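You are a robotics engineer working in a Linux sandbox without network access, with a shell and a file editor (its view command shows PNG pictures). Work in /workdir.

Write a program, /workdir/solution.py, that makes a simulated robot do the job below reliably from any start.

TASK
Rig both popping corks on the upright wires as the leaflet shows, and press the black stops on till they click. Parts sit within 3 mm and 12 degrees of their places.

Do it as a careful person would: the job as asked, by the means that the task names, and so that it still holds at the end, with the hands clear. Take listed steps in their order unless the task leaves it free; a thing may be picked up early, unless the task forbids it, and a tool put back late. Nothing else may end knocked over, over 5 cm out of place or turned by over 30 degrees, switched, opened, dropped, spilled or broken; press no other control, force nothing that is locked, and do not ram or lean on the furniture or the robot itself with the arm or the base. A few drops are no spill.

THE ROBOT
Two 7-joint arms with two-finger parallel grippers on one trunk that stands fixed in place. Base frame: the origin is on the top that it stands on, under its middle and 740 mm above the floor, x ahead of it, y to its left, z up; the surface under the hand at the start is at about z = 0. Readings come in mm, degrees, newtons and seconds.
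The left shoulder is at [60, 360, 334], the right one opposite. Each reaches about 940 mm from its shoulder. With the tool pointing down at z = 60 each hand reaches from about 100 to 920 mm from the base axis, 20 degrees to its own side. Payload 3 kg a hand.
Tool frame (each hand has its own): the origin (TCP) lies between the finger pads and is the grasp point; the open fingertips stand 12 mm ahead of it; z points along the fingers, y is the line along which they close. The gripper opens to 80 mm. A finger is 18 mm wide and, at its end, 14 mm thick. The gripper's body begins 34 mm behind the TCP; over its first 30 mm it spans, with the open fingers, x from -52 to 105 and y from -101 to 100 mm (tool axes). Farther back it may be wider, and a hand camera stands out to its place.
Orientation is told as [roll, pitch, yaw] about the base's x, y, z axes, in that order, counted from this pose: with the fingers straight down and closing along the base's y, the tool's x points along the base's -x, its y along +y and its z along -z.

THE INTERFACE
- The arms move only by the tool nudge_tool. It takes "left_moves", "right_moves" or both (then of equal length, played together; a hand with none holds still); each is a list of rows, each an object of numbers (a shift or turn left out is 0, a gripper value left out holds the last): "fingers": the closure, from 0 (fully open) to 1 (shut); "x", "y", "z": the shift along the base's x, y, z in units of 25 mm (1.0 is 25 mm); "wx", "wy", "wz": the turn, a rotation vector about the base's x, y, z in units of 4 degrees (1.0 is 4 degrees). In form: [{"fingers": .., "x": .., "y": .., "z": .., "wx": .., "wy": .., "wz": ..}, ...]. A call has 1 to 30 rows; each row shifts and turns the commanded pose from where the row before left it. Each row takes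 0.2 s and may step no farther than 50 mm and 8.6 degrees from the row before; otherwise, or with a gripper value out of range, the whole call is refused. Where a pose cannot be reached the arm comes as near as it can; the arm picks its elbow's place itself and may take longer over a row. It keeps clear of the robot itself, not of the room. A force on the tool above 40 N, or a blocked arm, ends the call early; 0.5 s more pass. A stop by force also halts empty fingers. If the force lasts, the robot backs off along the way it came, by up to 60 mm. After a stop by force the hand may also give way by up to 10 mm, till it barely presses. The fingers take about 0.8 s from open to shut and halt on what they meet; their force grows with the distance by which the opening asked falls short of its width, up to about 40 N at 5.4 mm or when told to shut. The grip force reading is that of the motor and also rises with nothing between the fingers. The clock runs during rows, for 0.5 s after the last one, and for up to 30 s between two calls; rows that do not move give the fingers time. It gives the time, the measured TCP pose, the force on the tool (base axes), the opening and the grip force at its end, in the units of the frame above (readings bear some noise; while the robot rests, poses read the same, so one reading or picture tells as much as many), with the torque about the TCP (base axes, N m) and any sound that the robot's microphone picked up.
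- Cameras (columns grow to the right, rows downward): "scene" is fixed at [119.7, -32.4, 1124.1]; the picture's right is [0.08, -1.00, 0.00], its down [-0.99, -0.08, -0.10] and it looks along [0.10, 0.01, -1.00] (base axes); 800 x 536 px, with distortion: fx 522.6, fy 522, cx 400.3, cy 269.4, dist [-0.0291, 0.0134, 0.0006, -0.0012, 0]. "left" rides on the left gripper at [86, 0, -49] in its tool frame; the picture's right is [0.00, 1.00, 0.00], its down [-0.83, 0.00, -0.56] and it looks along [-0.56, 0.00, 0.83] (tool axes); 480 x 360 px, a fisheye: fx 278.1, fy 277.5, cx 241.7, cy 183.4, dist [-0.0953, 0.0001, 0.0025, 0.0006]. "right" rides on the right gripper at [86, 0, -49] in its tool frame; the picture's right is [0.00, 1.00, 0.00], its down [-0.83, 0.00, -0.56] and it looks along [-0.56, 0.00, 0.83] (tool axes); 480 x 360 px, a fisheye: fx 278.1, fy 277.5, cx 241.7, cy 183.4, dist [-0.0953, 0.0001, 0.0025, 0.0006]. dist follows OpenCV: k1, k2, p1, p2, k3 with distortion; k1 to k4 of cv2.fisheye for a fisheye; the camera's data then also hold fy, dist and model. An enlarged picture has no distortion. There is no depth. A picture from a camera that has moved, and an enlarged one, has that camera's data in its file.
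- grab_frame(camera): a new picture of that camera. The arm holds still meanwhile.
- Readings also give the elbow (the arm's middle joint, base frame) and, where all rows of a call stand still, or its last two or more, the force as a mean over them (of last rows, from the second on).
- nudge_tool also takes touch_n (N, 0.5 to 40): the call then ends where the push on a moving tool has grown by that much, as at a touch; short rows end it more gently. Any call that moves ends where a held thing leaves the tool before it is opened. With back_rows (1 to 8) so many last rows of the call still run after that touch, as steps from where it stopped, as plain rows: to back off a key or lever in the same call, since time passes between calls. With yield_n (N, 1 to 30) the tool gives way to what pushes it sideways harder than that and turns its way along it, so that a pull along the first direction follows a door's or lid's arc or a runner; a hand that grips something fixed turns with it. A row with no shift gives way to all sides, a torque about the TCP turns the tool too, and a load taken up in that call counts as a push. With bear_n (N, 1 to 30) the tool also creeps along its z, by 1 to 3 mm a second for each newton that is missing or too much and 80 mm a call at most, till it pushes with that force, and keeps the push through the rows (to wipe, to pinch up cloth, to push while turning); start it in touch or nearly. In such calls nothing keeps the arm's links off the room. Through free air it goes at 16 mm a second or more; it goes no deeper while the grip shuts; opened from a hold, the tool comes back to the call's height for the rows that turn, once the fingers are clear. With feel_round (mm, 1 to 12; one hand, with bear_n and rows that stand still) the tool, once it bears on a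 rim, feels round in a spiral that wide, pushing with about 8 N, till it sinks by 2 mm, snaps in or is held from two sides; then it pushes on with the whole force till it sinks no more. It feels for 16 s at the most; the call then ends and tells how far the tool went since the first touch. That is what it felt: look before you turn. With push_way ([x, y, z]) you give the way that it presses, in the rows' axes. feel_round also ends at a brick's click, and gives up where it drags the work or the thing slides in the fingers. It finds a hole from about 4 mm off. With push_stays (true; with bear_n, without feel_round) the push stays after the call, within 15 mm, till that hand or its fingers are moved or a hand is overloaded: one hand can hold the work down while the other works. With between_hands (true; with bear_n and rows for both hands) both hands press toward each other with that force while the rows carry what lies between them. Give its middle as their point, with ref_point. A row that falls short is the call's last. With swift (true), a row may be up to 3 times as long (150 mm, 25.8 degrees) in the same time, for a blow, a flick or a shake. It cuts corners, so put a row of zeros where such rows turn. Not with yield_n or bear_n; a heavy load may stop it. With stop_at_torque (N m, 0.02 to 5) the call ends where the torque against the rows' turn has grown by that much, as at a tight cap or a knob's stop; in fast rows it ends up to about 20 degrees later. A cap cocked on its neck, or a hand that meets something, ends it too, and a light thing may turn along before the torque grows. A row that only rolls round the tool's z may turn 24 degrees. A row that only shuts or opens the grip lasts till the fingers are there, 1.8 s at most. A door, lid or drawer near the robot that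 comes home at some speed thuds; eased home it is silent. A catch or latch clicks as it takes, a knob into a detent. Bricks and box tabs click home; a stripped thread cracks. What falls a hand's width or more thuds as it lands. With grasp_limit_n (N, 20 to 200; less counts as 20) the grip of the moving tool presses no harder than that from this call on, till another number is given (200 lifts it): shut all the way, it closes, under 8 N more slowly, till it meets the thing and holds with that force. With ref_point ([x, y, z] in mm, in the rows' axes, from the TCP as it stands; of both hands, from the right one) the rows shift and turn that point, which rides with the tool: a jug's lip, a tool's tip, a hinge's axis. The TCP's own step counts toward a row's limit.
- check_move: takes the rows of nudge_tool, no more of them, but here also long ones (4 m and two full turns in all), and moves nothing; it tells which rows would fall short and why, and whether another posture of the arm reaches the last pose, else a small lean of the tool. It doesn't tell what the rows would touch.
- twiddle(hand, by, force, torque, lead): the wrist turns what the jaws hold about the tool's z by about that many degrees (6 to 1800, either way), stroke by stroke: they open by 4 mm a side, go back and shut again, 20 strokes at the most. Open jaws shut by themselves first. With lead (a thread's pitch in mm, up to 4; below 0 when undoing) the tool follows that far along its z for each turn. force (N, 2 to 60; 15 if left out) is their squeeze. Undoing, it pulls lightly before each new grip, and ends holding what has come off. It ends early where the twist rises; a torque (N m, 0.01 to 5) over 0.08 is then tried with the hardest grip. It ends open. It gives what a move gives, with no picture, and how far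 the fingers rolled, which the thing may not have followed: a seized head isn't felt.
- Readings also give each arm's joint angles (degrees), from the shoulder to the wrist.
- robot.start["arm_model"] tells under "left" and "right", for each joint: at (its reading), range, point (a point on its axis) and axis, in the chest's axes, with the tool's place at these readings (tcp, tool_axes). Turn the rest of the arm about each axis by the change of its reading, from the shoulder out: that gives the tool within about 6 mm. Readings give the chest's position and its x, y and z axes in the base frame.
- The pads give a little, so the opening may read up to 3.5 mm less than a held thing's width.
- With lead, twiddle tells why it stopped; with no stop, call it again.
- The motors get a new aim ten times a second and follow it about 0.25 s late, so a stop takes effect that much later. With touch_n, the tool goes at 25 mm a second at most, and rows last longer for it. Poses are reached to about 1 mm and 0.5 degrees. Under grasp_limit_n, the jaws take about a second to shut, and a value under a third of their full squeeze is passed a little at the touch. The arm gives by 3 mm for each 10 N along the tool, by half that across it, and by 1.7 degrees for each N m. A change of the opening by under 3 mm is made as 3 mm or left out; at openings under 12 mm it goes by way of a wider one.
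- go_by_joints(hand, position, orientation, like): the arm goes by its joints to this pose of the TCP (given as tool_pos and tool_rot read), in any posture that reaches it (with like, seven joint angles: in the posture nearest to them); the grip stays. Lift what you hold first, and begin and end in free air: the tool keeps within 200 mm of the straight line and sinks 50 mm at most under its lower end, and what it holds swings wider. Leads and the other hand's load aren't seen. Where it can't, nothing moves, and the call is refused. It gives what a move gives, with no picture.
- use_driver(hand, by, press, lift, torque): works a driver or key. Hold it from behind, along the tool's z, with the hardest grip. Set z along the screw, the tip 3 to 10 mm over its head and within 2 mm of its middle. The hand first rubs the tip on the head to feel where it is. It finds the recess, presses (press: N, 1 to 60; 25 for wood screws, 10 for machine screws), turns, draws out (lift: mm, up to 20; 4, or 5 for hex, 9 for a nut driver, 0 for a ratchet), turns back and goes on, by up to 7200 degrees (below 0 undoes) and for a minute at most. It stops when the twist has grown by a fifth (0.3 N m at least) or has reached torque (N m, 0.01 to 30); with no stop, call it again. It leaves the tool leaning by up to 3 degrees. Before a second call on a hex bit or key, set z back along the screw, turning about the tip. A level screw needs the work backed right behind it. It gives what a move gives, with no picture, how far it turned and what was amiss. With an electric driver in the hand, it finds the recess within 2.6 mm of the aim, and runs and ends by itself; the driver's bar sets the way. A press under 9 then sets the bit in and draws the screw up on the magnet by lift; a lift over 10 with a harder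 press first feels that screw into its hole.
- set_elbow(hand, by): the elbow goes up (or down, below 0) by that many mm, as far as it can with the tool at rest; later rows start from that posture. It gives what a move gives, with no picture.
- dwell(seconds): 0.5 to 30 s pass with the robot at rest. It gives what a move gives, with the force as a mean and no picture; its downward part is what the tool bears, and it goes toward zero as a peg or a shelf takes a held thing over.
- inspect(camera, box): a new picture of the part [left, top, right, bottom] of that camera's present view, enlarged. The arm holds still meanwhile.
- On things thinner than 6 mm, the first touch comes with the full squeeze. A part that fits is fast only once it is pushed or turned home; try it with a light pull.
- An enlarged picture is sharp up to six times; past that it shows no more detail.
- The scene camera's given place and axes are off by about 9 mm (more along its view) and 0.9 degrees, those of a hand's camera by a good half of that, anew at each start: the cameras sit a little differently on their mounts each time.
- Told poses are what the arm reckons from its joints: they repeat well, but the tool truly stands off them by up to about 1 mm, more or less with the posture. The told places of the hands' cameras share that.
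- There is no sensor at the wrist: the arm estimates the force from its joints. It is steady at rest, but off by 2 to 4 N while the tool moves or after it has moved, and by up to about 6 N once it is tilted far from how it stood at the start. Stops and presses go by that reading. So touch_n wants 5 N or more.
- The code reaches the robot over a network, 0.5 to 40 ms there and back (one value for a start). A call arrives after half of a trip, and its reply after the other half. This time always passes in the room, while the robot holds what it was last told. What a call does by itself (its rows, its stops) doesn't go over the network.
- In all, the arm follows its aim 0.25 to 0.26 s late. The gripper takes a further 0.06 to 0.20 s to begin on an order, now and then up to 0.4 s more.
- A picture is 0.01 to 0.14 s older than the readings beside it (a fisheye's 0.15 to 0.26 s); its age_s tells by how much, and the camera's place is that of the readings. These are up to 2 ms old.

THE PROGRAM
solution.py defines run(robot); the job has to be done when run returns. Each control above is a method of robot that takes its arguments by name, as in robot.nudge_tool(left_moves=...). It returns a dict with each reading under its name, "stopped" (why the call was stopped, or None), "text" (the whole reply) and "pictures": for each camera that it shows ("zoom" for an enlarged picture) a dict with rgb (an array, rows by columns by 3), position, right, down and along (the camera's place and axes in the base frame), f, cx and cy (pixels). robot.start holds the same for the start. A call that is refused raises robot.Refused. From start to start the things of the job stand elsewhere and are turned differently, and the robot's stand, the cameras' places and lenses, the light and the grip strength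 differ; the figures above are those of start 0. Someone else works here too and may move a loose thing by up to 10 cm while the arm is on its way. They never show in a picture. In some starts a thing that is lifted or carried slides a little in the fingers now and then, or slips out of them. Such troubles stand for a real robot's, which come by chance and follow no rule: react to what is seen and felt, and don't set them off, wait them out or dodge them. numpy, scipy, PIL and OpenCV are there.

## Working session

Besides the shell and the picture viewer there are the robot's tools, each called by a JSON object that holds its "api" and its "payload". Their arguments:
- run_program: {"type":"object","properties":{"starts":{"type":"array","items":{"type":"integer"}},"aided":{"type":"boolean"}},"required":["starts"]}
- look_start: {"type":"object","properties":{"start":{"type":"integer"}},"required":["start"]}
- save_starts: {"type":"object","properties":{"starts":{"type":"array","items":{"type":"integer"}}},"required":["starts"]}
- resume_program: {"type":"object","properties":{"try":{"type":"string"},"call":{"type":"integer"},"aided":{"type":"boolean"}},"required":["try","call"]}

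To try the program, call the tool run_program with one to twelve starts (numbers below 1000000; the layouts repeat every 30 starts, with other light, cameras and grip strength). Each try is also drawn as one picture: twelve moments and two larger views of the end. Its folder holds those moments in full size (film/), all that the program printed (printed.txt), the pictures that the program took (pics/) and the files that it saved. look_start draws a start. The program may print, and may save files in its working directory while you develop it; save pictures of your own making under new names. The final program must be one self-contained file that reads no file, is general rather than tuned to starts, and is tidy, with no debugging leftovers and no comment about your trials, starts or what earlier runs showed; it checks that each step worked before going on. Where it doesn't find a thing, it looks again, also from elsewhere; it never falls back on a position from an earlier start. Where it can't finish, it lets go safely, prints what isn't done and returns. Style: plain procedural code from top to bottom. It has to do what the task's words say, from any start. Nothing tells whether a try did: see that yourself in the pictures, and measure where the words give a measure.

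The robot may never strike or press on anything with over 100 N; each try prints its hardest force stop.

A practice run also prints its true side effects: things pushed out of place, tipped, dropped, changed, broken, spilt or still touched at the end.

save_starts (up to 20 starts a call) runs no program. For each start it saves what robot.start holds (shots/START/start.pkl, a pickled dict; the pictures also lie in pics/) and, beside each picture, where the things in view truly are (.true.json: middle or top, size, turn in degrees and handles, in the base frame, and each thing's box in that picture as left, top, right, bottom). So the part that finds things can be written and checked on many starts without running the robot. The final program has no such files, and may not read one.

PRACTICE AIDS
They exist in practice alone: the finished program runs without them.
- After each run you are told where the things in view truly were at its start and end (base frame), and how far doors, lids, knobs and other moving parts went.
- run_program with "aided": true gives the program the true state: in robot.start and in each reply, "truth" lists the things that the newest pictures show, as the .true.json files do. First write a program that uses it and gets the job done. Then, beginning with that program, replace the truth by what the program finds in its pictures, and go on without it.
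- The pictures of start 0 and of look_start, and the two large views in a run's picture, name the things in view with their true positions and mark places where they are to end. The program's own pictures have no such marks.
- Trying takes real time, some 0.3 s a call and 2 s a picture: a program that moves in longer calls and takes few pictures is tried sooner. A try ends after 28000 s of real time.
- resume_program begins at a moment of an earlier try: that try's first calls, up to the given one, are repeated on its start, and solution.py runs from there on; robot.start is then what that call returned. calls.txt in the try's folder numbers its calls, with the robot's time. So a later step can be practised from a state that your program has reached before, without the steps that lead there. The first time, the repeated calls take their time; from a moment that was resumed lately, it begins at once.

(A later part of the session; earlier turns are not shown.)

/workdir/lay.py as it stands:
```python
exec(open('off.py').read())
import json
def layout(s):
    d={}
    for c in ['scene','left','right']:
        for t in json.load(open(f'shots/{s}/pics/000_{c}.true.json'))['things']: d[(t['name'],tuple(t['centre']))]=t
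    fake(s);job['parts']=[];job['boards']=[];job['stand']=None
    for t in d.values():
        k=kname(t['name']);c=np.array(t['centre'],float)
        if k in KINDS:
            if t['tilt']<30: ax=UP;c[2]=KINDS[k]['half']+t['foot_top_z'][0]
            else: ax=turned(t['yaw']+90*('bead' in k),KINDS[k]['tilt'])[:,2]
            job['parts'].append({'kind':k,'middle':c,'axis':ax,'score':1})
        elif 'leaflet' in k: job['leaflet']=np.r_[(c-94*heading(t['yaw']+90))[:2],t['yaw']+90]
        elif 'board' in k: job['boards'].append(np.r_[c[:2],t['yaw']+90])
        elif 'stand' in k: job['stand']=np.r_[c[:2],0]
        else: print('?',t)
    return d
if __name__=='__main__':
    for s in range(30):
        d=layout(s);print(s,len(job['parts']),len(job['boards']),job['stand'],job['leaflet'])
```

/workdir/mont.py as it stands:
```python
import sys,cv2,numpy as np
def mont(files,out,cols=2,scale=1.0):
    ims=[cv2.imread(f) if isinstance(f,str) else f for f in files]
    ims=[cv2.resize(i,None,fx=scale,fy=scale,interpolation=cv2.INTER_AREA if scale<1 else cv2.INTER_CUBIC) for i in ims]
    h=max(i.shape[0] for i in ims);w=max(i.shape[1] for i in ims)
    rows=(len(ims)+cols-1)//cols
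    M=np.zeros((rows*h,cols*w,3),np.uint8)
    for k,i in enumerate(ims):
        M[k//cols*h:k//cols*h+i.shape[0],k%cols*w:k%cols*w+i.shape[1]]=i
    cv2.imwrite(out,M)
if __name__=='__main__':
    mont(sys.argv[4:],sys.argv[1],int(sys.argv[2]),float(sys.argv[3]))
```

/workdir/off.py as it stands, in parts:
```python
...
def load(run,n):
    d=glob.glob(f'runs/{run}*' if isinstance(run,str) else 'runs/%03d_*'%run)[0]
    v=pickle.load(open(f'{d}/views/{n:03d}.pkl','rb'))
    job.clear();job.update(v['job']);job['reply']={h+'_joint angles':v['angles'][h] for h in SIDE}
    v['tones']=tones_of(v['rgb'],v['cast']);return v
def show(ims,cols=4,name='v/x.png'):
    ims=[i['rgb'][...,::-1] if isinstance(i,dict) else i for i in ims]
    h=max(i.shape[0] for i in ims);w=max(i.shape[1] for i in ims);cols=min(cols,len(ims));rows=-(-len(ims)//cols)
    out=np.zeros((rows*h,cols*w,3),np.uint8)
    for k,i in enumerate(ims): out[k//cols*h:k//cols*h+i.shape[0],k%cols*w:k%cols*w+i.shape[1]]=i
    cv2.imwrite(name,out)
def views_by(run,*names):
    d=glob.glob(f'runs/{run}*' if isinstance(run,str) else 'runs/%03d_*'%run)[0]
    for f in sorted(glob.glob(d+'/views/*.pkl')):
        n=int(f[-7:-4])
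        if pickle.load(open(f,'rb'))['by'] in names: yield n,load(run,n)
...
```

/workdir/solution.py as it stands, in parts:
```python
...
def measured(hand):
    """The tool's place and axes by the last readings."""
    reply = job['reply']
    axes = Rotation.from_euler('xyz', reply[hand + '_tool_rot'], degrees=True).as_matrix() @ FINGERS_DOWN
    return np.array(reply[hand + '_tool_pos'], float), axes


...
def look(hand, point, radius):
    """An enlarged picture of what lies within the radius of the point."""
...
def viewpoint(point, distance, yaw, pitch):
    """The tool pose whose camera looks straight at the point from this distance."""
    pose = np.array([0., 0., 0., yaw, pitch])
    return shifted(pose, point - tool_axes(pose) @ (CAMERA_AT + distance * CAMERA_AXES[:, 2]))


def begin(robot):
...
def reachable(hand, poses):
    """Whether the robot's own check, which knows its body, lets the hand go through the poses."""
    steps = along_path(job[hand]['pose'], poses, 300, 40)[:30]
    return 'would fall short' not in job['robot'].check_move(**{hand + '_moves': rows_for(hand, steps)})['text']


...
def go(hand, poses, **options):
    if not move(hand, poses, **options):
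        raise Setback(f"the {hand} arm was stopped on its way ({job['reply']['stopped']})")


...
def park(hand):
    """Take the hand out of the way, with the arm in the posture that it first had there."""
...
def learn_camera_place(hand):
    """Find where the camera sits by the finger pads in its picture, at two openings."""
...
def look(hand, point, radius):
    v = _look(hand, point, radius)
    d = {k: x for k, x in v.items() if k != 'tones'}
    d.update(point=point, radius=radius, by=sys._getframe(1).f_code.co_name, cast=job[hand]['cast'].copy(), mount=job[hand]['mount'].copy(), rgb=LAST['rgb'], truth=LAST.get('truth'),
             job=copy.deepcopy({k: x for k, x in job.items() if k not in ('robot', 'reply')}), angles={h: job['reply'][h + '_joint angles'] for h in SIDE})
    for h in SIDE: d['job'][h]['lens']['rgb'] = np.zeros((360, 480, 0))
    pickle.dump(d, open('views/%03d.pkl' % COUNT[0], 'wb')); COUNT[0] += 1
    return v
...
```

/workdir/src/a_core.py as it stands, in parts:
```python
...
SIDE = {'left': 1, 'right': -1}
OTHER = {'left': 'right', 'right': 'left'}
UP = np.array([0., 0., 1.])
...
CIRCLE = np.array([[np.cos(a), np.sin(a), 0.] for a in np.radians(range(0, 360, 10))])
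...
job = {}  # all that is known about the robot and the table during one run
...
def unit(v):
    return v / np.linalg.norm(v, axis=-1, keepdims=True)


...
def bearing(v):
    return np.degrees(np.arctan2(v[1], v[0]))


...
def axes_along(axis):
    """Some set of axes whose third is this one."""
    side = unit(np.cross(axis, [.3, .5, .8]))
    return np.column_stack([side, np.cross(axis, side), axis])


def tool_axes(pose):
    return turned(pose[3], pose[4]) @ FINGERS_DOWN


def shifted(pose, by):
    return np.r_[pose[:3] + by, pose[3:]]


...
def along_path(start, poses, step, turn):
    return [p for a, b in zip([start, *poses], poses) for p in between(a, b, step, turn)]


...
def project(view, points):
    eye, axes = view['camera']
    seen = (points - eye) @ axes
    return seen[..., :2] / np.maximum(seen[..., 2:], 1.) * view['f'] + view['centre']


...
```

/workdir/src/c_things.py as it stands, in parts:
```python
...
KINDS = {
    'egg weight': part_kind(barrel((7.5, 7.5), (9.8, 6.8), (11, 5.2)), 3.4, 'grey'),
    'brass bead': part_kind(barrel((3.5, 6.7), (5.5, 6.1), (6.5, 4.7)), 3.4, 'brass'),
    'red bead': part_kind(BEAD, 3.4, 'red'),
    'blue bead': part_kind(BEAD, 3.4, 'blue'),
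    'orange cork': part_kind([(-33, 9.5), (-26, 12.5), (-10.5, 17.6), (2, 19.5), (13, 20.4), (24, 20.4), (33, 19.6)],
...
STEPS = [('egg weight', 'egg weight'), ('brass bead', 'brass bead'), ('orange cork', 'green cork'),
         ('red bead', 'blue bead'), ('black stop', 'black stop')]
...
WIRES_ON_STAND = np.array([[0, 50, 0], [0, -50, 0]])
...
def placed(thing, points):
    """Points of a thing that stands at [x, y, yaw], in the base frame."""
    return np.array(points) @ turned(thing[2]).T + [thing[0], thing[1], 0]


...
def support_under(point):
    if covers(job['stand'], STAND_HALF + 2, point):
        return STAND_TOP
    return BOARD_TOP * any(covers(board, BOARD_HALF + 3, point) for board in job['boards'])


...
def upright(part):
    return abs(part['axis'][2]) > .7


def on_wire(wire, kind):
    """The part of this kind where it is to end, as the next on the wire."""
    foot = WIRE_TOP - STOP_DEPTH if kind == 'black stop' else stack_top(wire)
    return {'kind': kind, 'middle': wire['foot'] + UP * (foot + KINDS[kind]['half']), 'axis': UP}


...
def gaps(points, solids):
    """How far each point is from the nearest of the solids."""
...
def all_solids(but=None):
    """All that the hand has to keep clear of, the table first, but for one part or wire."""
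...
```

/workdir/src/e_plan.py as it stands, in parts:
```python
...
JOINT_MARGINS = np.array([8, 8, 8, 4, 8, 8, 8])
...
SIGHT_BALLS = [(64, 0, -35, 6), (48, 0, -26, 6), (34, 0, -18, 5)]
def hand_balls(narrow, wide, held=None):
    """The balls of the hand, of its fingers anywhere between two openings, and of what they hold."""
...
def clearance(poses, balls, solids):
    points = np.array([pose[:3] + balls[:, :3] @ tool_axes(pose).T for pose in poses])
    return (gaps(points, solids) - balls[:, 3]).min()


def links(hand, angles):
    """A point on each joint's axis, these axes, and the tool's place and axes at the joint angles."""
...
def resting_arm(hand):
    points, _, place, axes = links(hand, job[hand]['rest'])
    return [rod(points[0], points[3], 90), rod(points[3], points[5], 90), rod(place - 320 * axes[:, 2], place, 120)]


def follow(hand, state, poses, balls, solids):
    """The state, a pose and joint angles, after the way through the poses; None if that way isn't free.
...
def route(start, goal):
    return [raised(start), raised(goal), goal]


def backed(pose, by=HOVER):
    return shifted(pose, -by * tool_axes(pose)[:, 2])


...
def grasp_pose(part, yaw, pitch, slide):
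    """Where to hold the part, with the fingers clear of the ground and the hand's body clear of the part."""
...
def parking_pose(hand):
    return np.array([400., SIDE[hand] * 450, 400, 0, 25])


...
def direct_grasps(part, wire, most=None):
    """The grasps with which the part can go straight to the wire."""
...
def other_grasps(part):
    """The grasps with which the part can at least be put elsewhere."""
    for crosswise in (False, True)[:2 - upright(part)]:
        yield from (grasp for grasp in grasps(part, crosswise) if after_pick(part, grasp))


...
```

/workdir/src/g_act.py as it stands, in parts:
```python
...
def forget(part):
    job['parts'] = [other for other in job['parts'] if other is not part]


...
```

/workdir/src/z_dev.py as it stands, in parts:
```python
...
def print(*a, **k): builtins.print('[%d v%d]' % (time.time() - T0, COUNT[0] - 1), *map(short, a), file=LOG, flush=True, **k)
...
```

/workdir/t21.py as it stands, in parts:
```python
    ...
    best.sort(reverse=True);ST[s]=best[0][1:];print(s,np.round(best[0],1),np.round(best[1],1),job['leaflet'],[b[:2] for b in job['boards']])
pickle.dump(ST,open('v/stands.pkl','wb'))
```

```bash
cd /workdir && python - <<'E'
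import pickle
ST=pickle.load(open('v/stands.pkl','rb'));ST.update({2:(390,-60),10:(290,-10),13:(290,40),15:(390,40),23:(390,-60)});pickle.dump(ST,open('v/stands.pkl','wb'))
E
cat > t22.py <<'E'
exec(open('lay.py').read().split("if __name__")[0])
import sys
ST=pickle.load(open('v/stands.pkl','rb'))
def full(s):
    layout(s);job['stand']=np.r_[ST[s],0.]
    for p in job['parts']:
        if upright(p): p['middle'][2]=KINDS[p['kind']]['half']+10*(p['middle'][2]>KINDS[p['kind']]['half']+5)
    job['boards']=[b for b in job['boards']]
    job['wires']=[{'foot':f,'parts':[],'clicked':False} for f in placed(job['stand'],WIRES_ON_STAND)]
    for p in job['parts']:
        if p['middle'][2]-(KINDS[p['kind']]['half'] if upright(p) else KINDS[p['kind']]['radius'])>6 and support_under(p['middle'])==0:
            job['boards'].append(np.r_[p['middle'][:2],0]);
if __name__=='__main__':
  for s in map(int,sys.argv[1:]):
    full(s);t0=time.time();line=''
    for step in STEPS:
        for wire,kind in zip(job['wires'],step):
            c=[p for p in job['parts'] if p['kind']==kind]
            if c:
                part=max(c,key=lambda p:p['middle']@(wire['foot']-placed(job['stand'],[0,0,0])))
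                g=next(direct_grasps(part,wire),None);how=''
                if not g: g=next(other_grasps(part),None);how='OTHER'
                if not g: line+=f" NONE[{kind} {part['middle'].round()} {part['axis'].round(1)}]"
                elif how or g['cost']>22: line+=f" {how}[{kind[:5]} {part['middle'][:2].round()} {g['hand'][0]} {g['pose'][3:].round()} c{g['cost']:.0f}]"
                forget(part)
            wire['parts'].append(on_wire(wire,kind))
    print(s,'%.0fs'%(time.time()-t0),line.replace('  ',' '),flush=True)
E
export OMP_NUM_THREADS=1; python t22.py $(seq 0 14) > v/a.txt & python t22.py $(seq 15 29) > v/b.txt; wait; cat v/a.txt v/b.txt | sed 's/  */ /g'
```

```text
0 1s OTHER[black [ 520. -141.] r [ 87. -15.] c1]
1 1s 
2 1s NONE[red bead [498. -41. 7.] [0. 0. 1.]]
3 2s OTHER[black [459. -30.] r [32. 40.] c13]
4 2s NONE[egg weight [468. -17. 11.] [0. 0. 1.]] NONE[black stop [ 201. -341. 7.] [ 1. -0.1 0. ]]
5 2s 
6 1s [brass [481. -65.] r [-15. 0.] c24] NONE[blue bead [279. 73. 7.] [0. 0. 1.]] OTHER[black [274. 124.] l [-126. 40.] c21]
7 2s OTHER[black [ 210. -299.] l [-133. -15.] c24]
8 2s [egg w [517. 67.] l [15. 0.] c30] [green [441. 76.] l [-158. 0.] c28] NONE[black stop [ 458. -100. 7.] [0.5 0.9 0. ]]
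9 2s NONE[black stop [478. 88. 7.] [ 1. -0.3 0. ]] [black [ 395. -152.] r [-32. 40.] c35]
10 1s [brass [239. 16.] r [165. 40.] c53] OTHER[black [213. -35.] l [ 36. -15.] c7]
11 2s NONE[black stop [403. 55. 7.] [-0.1 1. 0. ]]
12 5s OTHER[black [312. 191.] r [199. 0.] c22]
13 1s OTHER[egg w [448. 289.] l [27. 40.] c-5] NONE[brass bead [267. 14. 6.] [0. 0. 1.]]
14 2s NONE[brass bead [ 522. -188. 6.] [0. 0. 1.]] OTHER[black [ 306. -117.] r [156. 40.] c8]
15 3s OTHER[orang [480. -8.] r [27. 30.] c11] OTHER[black [ 290. -295.] r [-45. 30.] c9]
16 1s 
17 2s NONE[brass bead [ 150. -267. 6.] [0. 0. 1.]] OTHER[black [141. 61.] r [206. 0.] c15]
18 2s NONE[brass bead [385. 61. 6.] [0. 0. 1.]] NONE[orange cork [ 83. -16. 33.] [0. 0. 1.]] OTHER[black [165. 34.] r [263. -15.] c12] OTHER[black [ 209. -272.] r [ 0. 40.] c9]
19 1s 
20 3s OTHER[black [ 400. -332.] r [-53. 15.] c7]
21 2s NONE[red bead [ 199. -369. 7.] [0. 0. 1.]] NONE[blue bead [422. 40. 6.] [0.5 0.8 0. ]] OTHER[black [473. -56.] r [-50. 40.] c14]
22 1s OTHER[black [ 413. -209.] r [6. 0.] c3]
23 3s NONE[egg weight [510. -48. 11.] [0. 0. 1.]]
24 1s 
25 3s OTHER[black [ 346. -288.] r [59. 15.] c6]
26 2s NONE[blue bead [332. -10. 7.] [0. 0. 1.]] OTHER[black [468. -36.] r [47. 30.] c12] OTHER[black [ 128. -106.] l [-247. -15.] c15]
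27 4s NONE[brass bead [535. -26. 6.] [0. 0. 1.]]
28 1s OTHER[green [522. 272.] l [1. 0.] c1] [black [ 494. -110.] r [-19. 30.] c28]
29 2s NONE[blue bead [394. 122. 6.] [0.7 0.7 0. ]] OTHER[black [ 182. -247.] l [-166. -15.] c18]
```

```bash
cd /workdir && cat > t23.py <<'E'
exec(open('t22.py').read().split("if __name__")[0])
CASES=[(2,'red bead',498),(4,'egg weight',468),(4,'black stop',201),(6,'blue bead',279),(8,'black stop',458),(9,'black stop',478),(11,'black stop',403),(13,'brass bead',267),(14,'brass bead',522),(17,'brass bead',150),(18,'brass bead',385),(18,'orange cork',83),(21,'red bead',199),(21,'blue bead',422),(23,'egg weight',510),(26,'blue bead',332),(27,'brass bead',535),(29,'blue bead',394)]
def setup(s,kind,x):
    full(s)
    part=[p for p in job['parts'] if p['kind']==kind and abs(p['middle'][0]-x)<2][0]
    for step in STEPS:
        if kind in step:
            if step[0]!=kind: job['wires'][0]['parts'].append(on_wire(job['wires'][0],step[0]));job['parts']=[p for p in job['parts'] if p['kind']!=step[0]]
            break
        for w,k in zip(job['wires'],step): w['parts'].append(on_wire(w,k));job['parts']=[p for p in job['parts'] if p['kind']!=k]
    return part
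def plan_img(part,pose=None,balls=None):
    x,y=np.meshgrid(np.arange(220,-220,-1.),np.arange(220,-220,-1.),indexing='ij');S=all_solids()[1:]
    im=np.full((440,440,3),255,np.uint8)
    for z,c in ((5,(200,220,240)),(17,(120,160,200)),(60,(0,160,0)),(150,(200,100,0)),(260,(0,0,0))):
        P=np.dstack([x+part['middle'][0],y+part['middle'][1],np.full_like(x,z)]);g=gaps(P,S)
        cs,_=cv2.findContours((g<.6).astype(np.uint8),cv2.RETR_LIST,cv2.CHAIN_APPROX_NONE);cv2.drawContours(im,cs,-1,c,1)
    if pose is not None:
        for b in balls:
            q=pose[:3]+tool_axes(pose)@b[:3]-part['middle']
            if b[2]>-140: cv2.circle(im,(int(220-q[1]),int(220-q[0])),int(b[3]),(0,0,255),1)
    return im
if __name__=='__main__':
  ims=[]
  for s,kind,x in CASES:
    part=setup(s,kind,x);S=all_solids(part);w=2*KINDS[kind]['radius'];B=np.r_[hand_balls(w,w+6),SIGHT_BALLS];R=[]
    yaws=range(-180,180,5) if upright(part) else [bearing(part['axis'])+a for a in (0,180)]
    for yaw in yaws:
        for pitch in range(-40,71,5):
            pose=grasp_pose(part,yaw,pitch,0);R.append((clearance([pose],B,S),yaw,pitch))
    R.sort(reverse=True);c,yaw,pitch=R[0];pose=grasp_pose(part,yaw,pitch,0)
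    P=pose[:3]+B[:,:3]@tool_axes(pose).T;i=(gaps(P,S)-B[:,3]).argmin();j=np.argmin([gaps(P[i],[q]) for q in S])
    print(s,kind,part['middle'].round(),'best %.1f yaw %.0f pitch %d'%R[0],'n>0.5:',sum(r[0]>.5 for r in R),'ball',B[i],'solid',j,S[j][:7].round())
    im=plan_img(part,pose,B);cv2.putText(im,f'{s} {kind} {c:.1f}',(5,20),0,.6,(0,0,0),2);ims.append(im)
  show([cv2.resize(i,None,fx=.75,fy=.75,interpolation=cv2.INTER_AREA) for i in ims],6)
E
OMP_NUM_THREADS=1 python t23.py | sed 's/  */ /g'
```

```text
Traceback (most recent call last):
  File "/workdir/t23.py", line 1, in <module>
    exec(open('t22.py').read().split("if __name__")[0])
    ~~~~^^^^^^^^^^^^^^^^^^^^^^^^^^^^^^^^^^^^^^^^^^^^^^^
  File "<string>", line 1
    exec(open('lay.py').read().split("
                                     ^
SyntaxError: unterminated string literal (detected at line 1)
```

View /workdir/v/x.png

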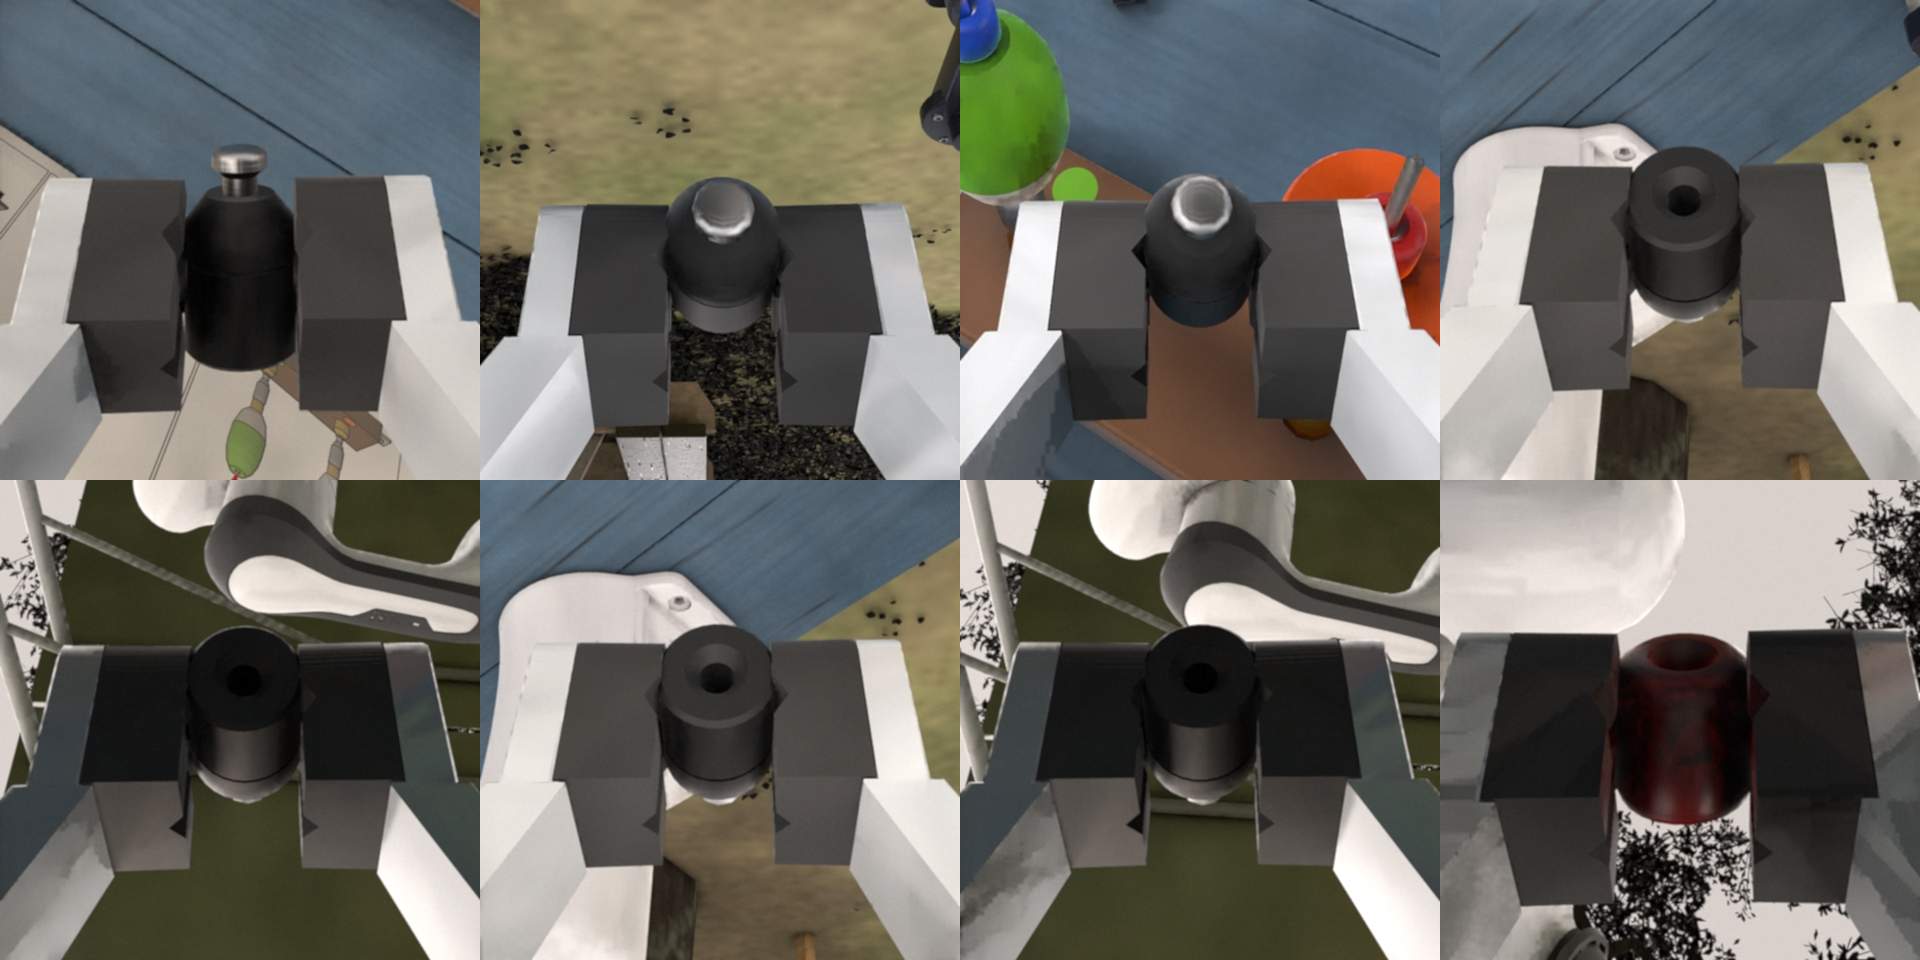

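```bash
cd /workdir && python - <<'E'
a=open('lay.py').read().split("if __name__")[0]
b=open('t22.py').read().split("\n",1)[1]
open('lay.py','w').write(a+b.split("if __name__")[0])
open('t22.py','w').write("exec(open('lay.py').read())\nif __name__"+b.split("if __name__")[1])
c=open('t23.py').read().split("\n",1)[1]
open('lay.py','a').write(c.split("if __name__")[0])
open('t23.py','w').write("exec(open('lay.py').read())\nif __name__"+c.split("if __name__")[1])
E
OMP_NUM_THREADS=1 python t23.py | sed 's/  */ /g'
```

```text
2 red bead [498. -41. 7.] best 4.3 yaw 10 pitch -15 n>0.5: 3 ball [ 95. 0. -69. 31.] solid 12 [390. -60. 11. 35. 85. 11. 0.]
4 egg weight [468. -17. 11.] best 5.6 yaw 25 pitch 10 n>0.5: 35 ball [ 0. -84. -54. 26.] solid 10 [642. -19. 108. 60. 215. 150. 0.]
4 black stop [ 201. -341. 7.] best 6.2 yaw 173 pitch -20 n>0.5: 6 ball [ 5. 10.45 4. 4. ] solid 0 [ 0. 0. -50. 2000. 2000. 50. 0.]
6 blue bead [279. 73. 7.] best 6.2 yaw 25 pitch -25 n>0.5: 85 ball [ 5. 11. 4. 4.] solid 0 [ 0. 0. -50. 2000. 2000. 50. 0.]
8 black stop [ 458. -100. 7.] best -1.4 yaw 241 pitch -5 n>0.5: 0 ball [ 0. -84. -92. 26.] solid 17 [390. -10. 118. 0. 0. 33. 20.]
9 black stop [478. 88. 7.] best 1.1 yaw 165 pitch 0 n>0.5: 1 ball [ 95. 0. -69. 31.] solid 10 [680. -35. 108. 60. 215. 150. 0.]
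11 black stop [403. 55. 7.] best -0.4 yaw 273 pitch 5 n>0.5: 0 ball [ 0. -19.45 -14. 11. ] solid 12 [340. 40. 11. 35. 85. 11. 0.]
13 brass bead [267. 14. 6.] best 3.5 yaw 155 pitch 65 n>0.5: 2 ball [ 0. -84. -54. 26.] solid 14 [290. 90. 25. 0. 0. 25. 10.]
14 brass bead [ 522. -188. 6.] best 6.2 yaw 145 pitch 25 n>0.5: 96 ball [-5. 10.7 4. 4. ] solid 0 [ 0. 0. -50. 2000. 2000. 50. 0.]
17 brass bead [ 150. -267. 6.] best 6.2 yaw -105 pitch -25 n>0.5: 98 ball [ 5. 10.7 4. 4. ] solid 0 [ 0. 0. -50. 2000. 2000. 50. 0.]
18 brass bead [385. 61. 6.] best 5.9 yaw 10 pitch -10 n>0.5: 18 ball [ 5. 10.7 4. 4. ] solid 0 [ 0. 0. -50. 2000. 2000. 50. 0.]
18 orange cork [ 83. -16. 33.] best 3.1 yaw -15 pitch 70 n>0.5: 10 ball [ 34. 0. -18. 5.] solid 2 [-25. 0. 97. 105. 28. 14. 0.]
21 red bead [ 199. -369. 7.] best 6.2 yaw 175 pitch -25 n>0.5: 188 ball [ 5. 11. 4. 4.] solid 0 [ 0. 0. -50. 2000. 2000. 50. 0.]
21 blue bead [422. 40. 6.] best 0.9 yaw 238 pitch -25 n>0.5: 2 ball [-5. 11. 4. 4.] solid 12 [390. -60. 11. 35. 85. 11. 0.]
23 egg weight [510. -48. 11.] best 6.2 yaw -145 pitch 20 n>0.5: 57 ball [-5. 11.5 4. 4. ] solid 0 [ 0. 0. -50. 2000. 2000. 50. 0.]
26 blue bead [332. -10. 7.] best 6.2 yaw 0 pitch -25 n>0.5: 20 ball [ 5. 11. 4. 4.] solid 0 [ 0. 0. -50. 2000. 2000. 50. 0.]
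27 brass bead [535. -26. 6.] best 6.2 yaw 160 pitch 25 n>0.5: 189 ball [-5. 10.7 4. 4. ] solid 0 [ 0. 0. -50. 2000. 2000. 50. 0.]
29 blue bead [394. 122. 6.] best 1.4 yaw 225 pitch -20 n>0.5: 2 ball [ -5. -14.17 4. 4. ] solid 12 [340. 40. 11. 35. 85. 11. 0.]
```

View /workdir/v/x.png

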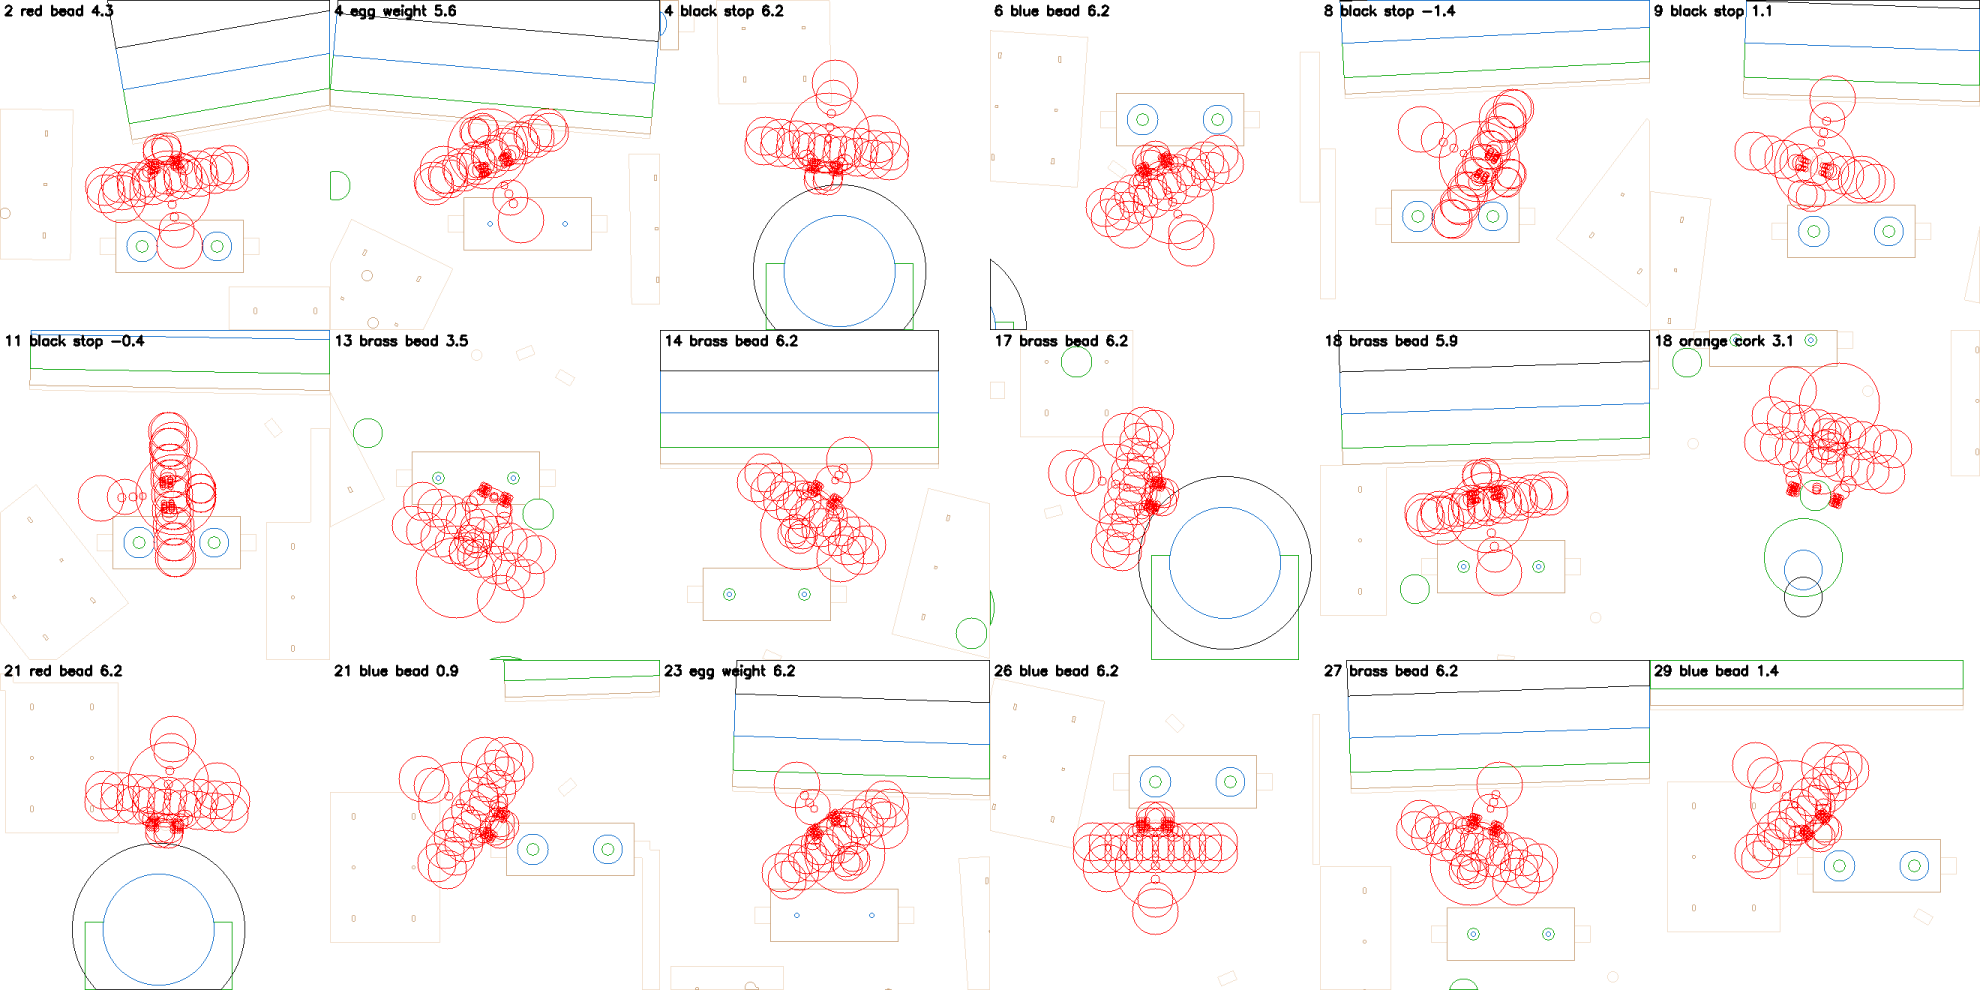

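```bash
cd /workdir && cat > t24.py <<'E'
exec(open('lay.py').read())
import collections,sys
def why(hand, state, poses, balls, solids):
    steps, angles = along_path(state[0], poses, 25, 5), state[1]
    solids = solids + resting_arm(OTHER[hand])
    if clearance(steps, balls, solids) < 0: return 'path'
    low, high = job[hand]['model']['range'].T
    low, high, forearm = np.minimum(low + JOINT_MARGINS, angles - 1), np.maximum(high - JOINT_MARGINS, angles + 1), []
    for pose in steps:
        for most in (25, 2):
            points, axes, place, frame = links(hand, angles)
            error = np.r_[(pose[:3] - place) / 1000, np.cross(frame.T, tool_axes(pose).T).sum(0) / 2]
            jacobian = np.r_[np.cross(axes, place - points).T / 1000, axes.T]
            change = np.degrees(jacobian.T @ np.linalg.solve(jacobian @ jacobian.T + 1e-5 * np.eye(6), error))
            angles = angles + change
            if np.abs(change).max() > most: return 'sing'
            if (angles < low).any() or (angles > high).any(): return 'J%d'%(1+np.argmax((angles < low)|(angles > high)))
        forearm += [*np.linspace(points[3], points[5], 6), points[5] + 45 * axes[5], points[5] - 45 * axes[5]]
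    g=gaps(np.array(forearm), solids).min()
    return 'OK' if g>75 else 'arm>60' if g>60 else 'arm'
print(job.get('left'))
for s,kind,x in CASES:
    part=setup(s,kind,x);S=all_solids(part);C=collections.Counter();ok=[]
    for cross in (0,1)[:2-upright(part)]:
      w=2*KINDS[kind]['half' if cross else 'radius'];B=hand_balls(w,w+6)
      yaws=range(-260,261,5) if upright(part) else [bearing(part['axis'])+a+b+90*cross for a in (-360,-180,0,180,360) for b in (0,-7,7,-14,14)]
      for yaw in yaws:
        for pitch in (-35,-25,-15,-5,0,10,20,30,40,55,70):
            pose=grasp_pose(part,yaw,pitch,0)
            if abs(yaw)<270 and clearance([pose],np.r_[B,SIGHT_BALLS],S)>.5:
                for hand in SIDE:
                    for vert in (0,1):
                        hov=shifted(pose,60*UP) if vert else backed(pose)
                        st=(parking_pose(hand),job[hand]['rest'])
                        r=why(hand,st,route(st[0],hov)+[pose],B,S);C[r+'v'*(vert and r=='OK')+'X'*(cross and r=='OK')]+=1
                        if r=='OK': ok.append((hand[0],round(yaw),pitch,vert))
    print(s,kind,dict(C),ok[::max(1,len(ok)//4)][:5],flush=True)
print(job['left']['model']['range'].T)
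E
OMP_NUM_THREADS=1 python t24.py | sed "s/'//g"
```

```text
None
2 red bead {path: 8} []
4 egg weight {path: 10, arm: 90, J7: 12} []
4 black stop {path: 75, J7: 2, J4: 7} []
6 blue bead {J4: 60, path: 48, J7: 55, sing: 19, arm>60: 7, OK: 7, OKv: 12} [(l, 15, -25, 0), (l, 25, -25, 1), (r, 125, 30, 1), (r, 130, 40, 1), (r, 140, 30, 0)]
8 black stop {arm: 16, J7: 20, arm>60: 4, OKX: 3, OKvX: 3, sing: 2} [(l, -43, 30, 0), (l, -43, 30, 1), (r, -43, 30, 0), (r, -43, 30, 1), (r, -43, 40, 0)]
9 black stop {arm: 30, J7: 31, arm>60: 13, path: 18, OKX: 6, OKvX: 6} [(l, -119, -25, 0), (l, 75, 30, 1), (r, 68, 30, 0), (l, 61, 30, 1)]
11 black stop {OKX: 14, OKvX: 18, J7: 58, arm: 35, path: 10, arm>60: 5} [(l, -177, -25, 0), (l, -163, -25, 0), (r, 17, 30, 0), (r, 176, -25, 0)]
13 brass bead {} []
14 brass bead {path: 59, arm: 123, J7: 49, OK: 2, OKv: 2, arm>60: 6, sing: 23} [(r, 5, -15, 0), (r, 5, -15, 1), (r, 10, -15, 0), (r, 10, -15, 1)]
17 brass bead {path: 223, arm>60: 1, OK: 5, J7: 6, J4: 5} [(l, -120, -25, 0), (l, -115, -25, 0), (l, -110, -25, 0), (l, -105, -25, 0), (l, -100, -25, 0)]
18 brass bead {arm: 28, sing: 4, arm>60: 8} []
18 orange cork {OK: 4, path: 16, J4: 4, arm>60: 5, arm: 10, OKv: 1} [(l, -60, 70, 0), (l, -55, 70, 0), (l, -50, 70, 0), (r, -35, 70, 0), (r, -35, 70, 1)]
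21 red bead {path: 425, J7: 15, J4: 35, arm>60: 1} []
21 blue bead {OK: 2, OKv: 2, J7: 4} [(l, -122, -25, 0), (l, -122, -25, 1), (r, 238, -25, 0), (r, 238, -25, 1)]
23 egg weight {path: 18, J7: 40, arm: 106, OK: 6, OKv: 6, arm>60: 8} [(l, -25, 10, 0), (l, -20, 10, 1), (r, -15, 10, 0), (r, 15, 10, 1)]
26 blue bead {sing: 14, OK: 21, OKv: 21, path: 4} [(r, -40, -25, 0), (l, -15, -25, 0), (r, -5, -25, 0), (l, 10, -25, 0), (l, 25, -25, 0)]
27 brass bead {path: 36, sing: 10, J7: 179, arm: 195, OKv: 28, OK: 27, arm>60: 93} [(l, -215, 30, 1), (l, -15, 10, 0), (l, 0, 10, 1), (r, 15, 10, 0), (r, 30, 10, 1)]
29 blue bead {OK: 6, OKv: 6, J7: 12} [(l, -135, -25, 0), (l, -142, -25, 1), (r, 225, -25, 0), (r, 218, -25, 1)]
[[-164.  -99. -164.    6. -164.  -33. -209.]
 [ 164.   99.  164.  174.  164.  179.  119.]]
```

```bash
cd /workdir && for r in runs/00[3-9]*; do echo $r $(ls $r/pics | grep -c png) $(grep -c . $r/calls.txt) $(ls $r | tr '\n' ' '); done; head -30 x2.py | cut -c1-160; cat > t25.py <<'E'
exec(open('lay.py').read())
# how well are the wrist and the elbow predicted at hover?
for run in ['016_start1','016_start2','016_start3','016_start4']:
    for n,v in views_by(run,'hover'):
        h=v['hand'];st=(parking_pose(h),job[h]['rest'])
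        r=follow(h,st,route(st[0],job[h]['pose']),np.array([[0,0,0,0.]]),[])
        if r is None: print('none');continue
        a=links(h,r[1])[0];b=links(h,np.array(v['angles'][h]))[0]
        print(run[-1],n,h[0],job[h]['pose'].round(),'wrist %.0f elbow %.0f'%(np.linalg.norm(a[5]-b[5]),np.linalg.norm(a[3]-b[3])),'dJ7 %.0f'%(r[1][6]-v['angles'][h][6]))
E
OMP_NUM_THREADS=1 python t25.py | sed 's/  */ /g'
```

```text
runs/003_start1 3 pics
runs/004_start22 8 5 calls.txt film film.png pics printed.txt solution.py
runs/005_start0 12 16 calls.txt film film.png pics printed.txt solution.py
runs/006_start10 12 15 calls.txt film film.png log.txt pics printed.txt solution.py
runs/007_start0 32 57 calls.txt data.pkl film film.png log.txt pics printed.txt solution.py
runs/008_start0 33 85 calls.txt data.pkl film film.png log.txt pics printed.txt solution.py
runs/009_start12 55 64 calls.txt data.pkl film film.png log.txt pics printed.txt solution.py
runs/009_start22 53 62 calls.txt data.pkl film film.png log.txt pics printed.txt solution.py
def run(robot):
    restore(robot);job['right']['lens']=pickle.load(open('/workdir/shots/0/start.pkl','rb'))['pictures']['right']
    hand='right';tip=np.array([390.48,-59.72,192]);held=dict(job['grasp']['held'],middle=np.array([.2,0,6.3]),axis=-UP);job['grasp']['held']=held
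    for opts in (dict(touch_n=16),dict(touch_n=10,yield_n=3)):
      for a in ((-4,0),(-3,0),(-2,0),(-1,0),(0,0),(1,0),(2,0),(-1,2),(-1,-2)):
        aim=tip+[*a,0]
        go(hand,[holding_pose(held,15,aim+12*UP)]);settle(hand,holding_pose(held,15,aim+5*UP),foot_of(held))
        move(hand,[shifted(job[hand]['pose'],-17*UP)],step=4,**opts)
        print(opts,a,foot_of(carried(*measured(hand),held))-tip,bool(job['reply']['stopped']),job['reply'][hand+'_force'],job['reply'][hand+'_tool_rot'])
        adopt_measured(hand) if 'yield_n' in opts else 0
        go(hand,[shifted(job[hand]['pose'],20*UP)])
      see_held();job['grasp']['held']=held
1 33 r [ 450. -100. 72. -15. 20.] wrist 3 elbow 5 dJ7 1
1 41 r [ 199. -101. 62. 135. 40.] wrist 1 elbow 4 dJ7 0
1 48 r [218. -95. 72. 15. 20.] wrist 3 elbow 6 dJ7 1
1 56 l [ 236. -32. 62. -105. 40.] wrist 3 elbow 13 dJ7 -1
1 64 r [ 512. -433. 62. -45. 40.] wrist 2 elbow 11 dJ7 2
1 88 l [ 224. -167. 68. -208. 30.] wrist 2 elbow 18 dJ7 1
1 89 l [ 256. -168. 73. -119. -15.] wrist 9 elbow 14 dJ7 3
1 90 l [ 215. -163. 62. -209. 40.] wrist 3 elbow 18 dJ7 -1
1 91 l [ 256. -168. 73. -117. -15.] wrist 9 elbow 14 dJ7 3
1 92 l [ 222. -168. 68. -207. 30.] wrist 1 elbow 16 dJ7 1
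2 33 l [420. 190. 72. 15. 40.] wrist 1 elbow 7 dJ7 -1
2 41 l [476. -86. 72. -15. 20.] wrist 5 elbow 15 dJ7 3
2 49 r [279. -34. 62. 135. 40.] wrist 1 elbow 2 dJ7 0
2 59 r [ 484. -193. 62. -30. 40.] wrist 3 elbow 14 dJ7 2
2 67 r [ 276. -190. 108. 15. 40.] wrist 2 elbow 1 dJ7 -0
2 75 l [388. 330. 82. -15. 40.] wrist 4 elbow 9 dJ7 1
3 33 l [439. 433. 72. 75. 40.] wrist 2 elbow 5 dJ7 -0
3 41 l [157. 24. 62. -30. 40.] wrist 2 elbow 6 dJ7 1
3 49 l [383. 222. 72. -15. 40.] wrist 3 elbow 14 dJ7 3
3 52 r [ 246. -169. 62. 15. 40.] wrist 3 elbow 11 dJ7 -1
3 78 l [379. 202. 73. -87. 0.] wrist 4 elbow 6 dJ7 3
3 86 r [ 544. -141. 108. 45. 40.] wrist 5 elbow 23 dJ7 -4
3 94 l [535. 328. 92. -15. 40.] wrist 3 elbow 5 dJ7 -1
3 102 r [ 348. -257. 68. 6. 30.] wrist 4 elbow 6 dJ7 -1
3 110 l [240. 20. 62. -90. 40.] wrist 1 elbow 3 dJ7 0
3 118 r [495. -8. 62. 32. 40.] wrist 4 elbow 15 dJ7 -2
3 123 l [ 295. 159. 73. -180. -15.] wrist 3 elbow 8 dJ7 2
3 131 r [274. -46. 73. 134. 0.] wrist 4 elbow 3 dJ7 -0
3 139 r [278. -4. 73. 135. 0.] wrist 2 elbow 2 dJ7 -1
4 33 l [247. 226. 72. -15. 40.] wrist 2 elbow 4 dJ7 -1grep: runs/003_start1/calls.txt: No such file or directory
```

```bash
cd /workdir && cat src/*.py > solution.py && cat >> solution.py <<'E'
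def _run(robot):
    begin(robot)
    for hand in SIDE: park(hand)
    learn_camera_place('right')
    P=np.array([420.,130,430])
    go('right',[viewpoint(P+[0,0,60],330,90,-56)])
    for yaw,pitch in ((0,0),(90,0),(-90,0),(-170,0),(-90,-60),(-90,-88)):
        poses=[np.r_[P,yaw,pitch]]
        if reachable('left',poses):
            go('left',poses,width=30)
            for c,r in (((20,0,-50),130),((0,0,-170),240)):
                look('right',P+tool_axes(poses[0])@c,r)
                pickle.dump(measured('left'),open('views/m%03d.pkl'%(COUNT[0]-1),'wb'))
E
```

```text
(no output)
```

{"api": "run_program", "payload": {"starts": [0], "aided": true}}

```text
start 0: the program ran to its end; ended at 33 s after 34 calls; force stops 0; side effects: none; picture: runs/017_start0/film.png
truly, at the start (base frame, mm): egg weight middle [254.0, 246.0, 11.0], turned -106.0 degrees; brass bead middle [362.0, -431.0, 7.0], turned 117.0 degrees; orange popping cork middle [546.0, -227.0, 33.0], turned 45.0 degrees; red bead middle [165.0, -229.0, 7.0], turned 94.0 degrees; egg weight middle [514.0, 166.0, 11.0], turned 99.0 degrees; brass bead middle [330.0, -109.0, 7.0], turned -175.0 degrees; green popping cork middle [137.0, 75.0, 33.0], turned 79.0 degrees; blue bead middle [205.0, 235.0, 7.0], turned 49.0 degrees; line stop middle [249.0, 18.0, 7.0], turned 19.0 degrees; line stop middle [520.0, -141.0, 7.0], turned 87.0 degrees; cork peg board middle [380.0, 225.0, 9.0], turned -90.0 degrees; cork leaflet middle [669.0, 81.0, 133.0], turned -85.0 degrees; bead peg board middle [380.0, -245.0, 9.0], turned -90.0 degrees
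truly, at the end (base frame, mm): egg weight middle [254.0, 246.0, 11.0], turned -106.0 degrees; brass bead middle [362.0, -431.0, 7.0], turned 117.0 degrees; orange popping cork middle [546.0, -227.0, 33.0], turned 45.0 degrees; red bead middle [165.0, -229.0, 7.0], turned 94.0 degrees; egg weight middle [514.0, 166.0, 11.0], turned 99.0 degrees; brass bead middle [330.0, -109.0, 7.0], turned -175.0 degrees; green popping cork middle [137.0, 75.0, 33.0], turned 79.0 degrees; blue bead middle [205.0, 235.0, 7.0], turned 49.0 degrees; line stop middle [249.0, 18.0, 7.0], turned 19.0 degrees; line stop middle [520.0, -141.0, 7.0], turned 87.0 degrees; cork leaflet middle [669.0, 81.0, 133.0], turned -85.0 degrees; cork peg board middle [380.0, 225.0, 9.0], turned -90.0 degrees
```

```bash
cd /workdir && cat runs/017_start0/log.txt | cut -c1-200 && ls runs/017_start0/views && cat > t26.py <<'E'
exec(open('off.py').read())
import sys
def overlay(n,balls=None,S=1.3):
    v=load(17,n);place,axes=pickle.load(open('runs/017_start0/views/m%03d.pkl'%n,'rb'))
    im=cv2.resize(v['rgb'][...,::-1],None,fx=S,fy=S,interpolation=cv2.INTER_CUBIC)
    if balls is not None:
        m=np.zeros(im.shape[:2],np.uint8)
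        for b in balls:
            c=place+axes@b[:3];r=unit(c-v['camera'][0]);A=axes_along(r)
            cv2.fillConvexPoly(m,np.round((project(v,c+b[3]*CIRCLE@A.T)+.5)*S-.5).astype(np.int32),1)
        cv2.drawContours(im,cv2.findContours(m,cv2.RETR_LIST,cv2.CHAIN_APPROX_NONE)[0],-1,(0,0,255),1)
    return im
if __name__=='__main__':
    show([overlay(int(n),hand_balls(30,30)) for n in sys.argv[1:]],3)
E
python t26.py 2 4 6 8 10 12
```

```text
[7 v1] pads right 0.76 [-9.21  0.76 10.62]
[35 v13] END 33.10
000.pkl
001.pkl
002.pkl
003.pkl
004.pkl
005.pkl
006.pkl
007.pkl
008.pkl
009.pkl
010.pkl
011.pkl
012.pkl
013.pkl
m002.pkl
m003.pkl
m004.pkl
m005.pkl
m006.pkl
m007.pkl
m008.pkl
m009.pkl
m010.pkl
m011.pkl
m012.pkl
m013.pkl
```

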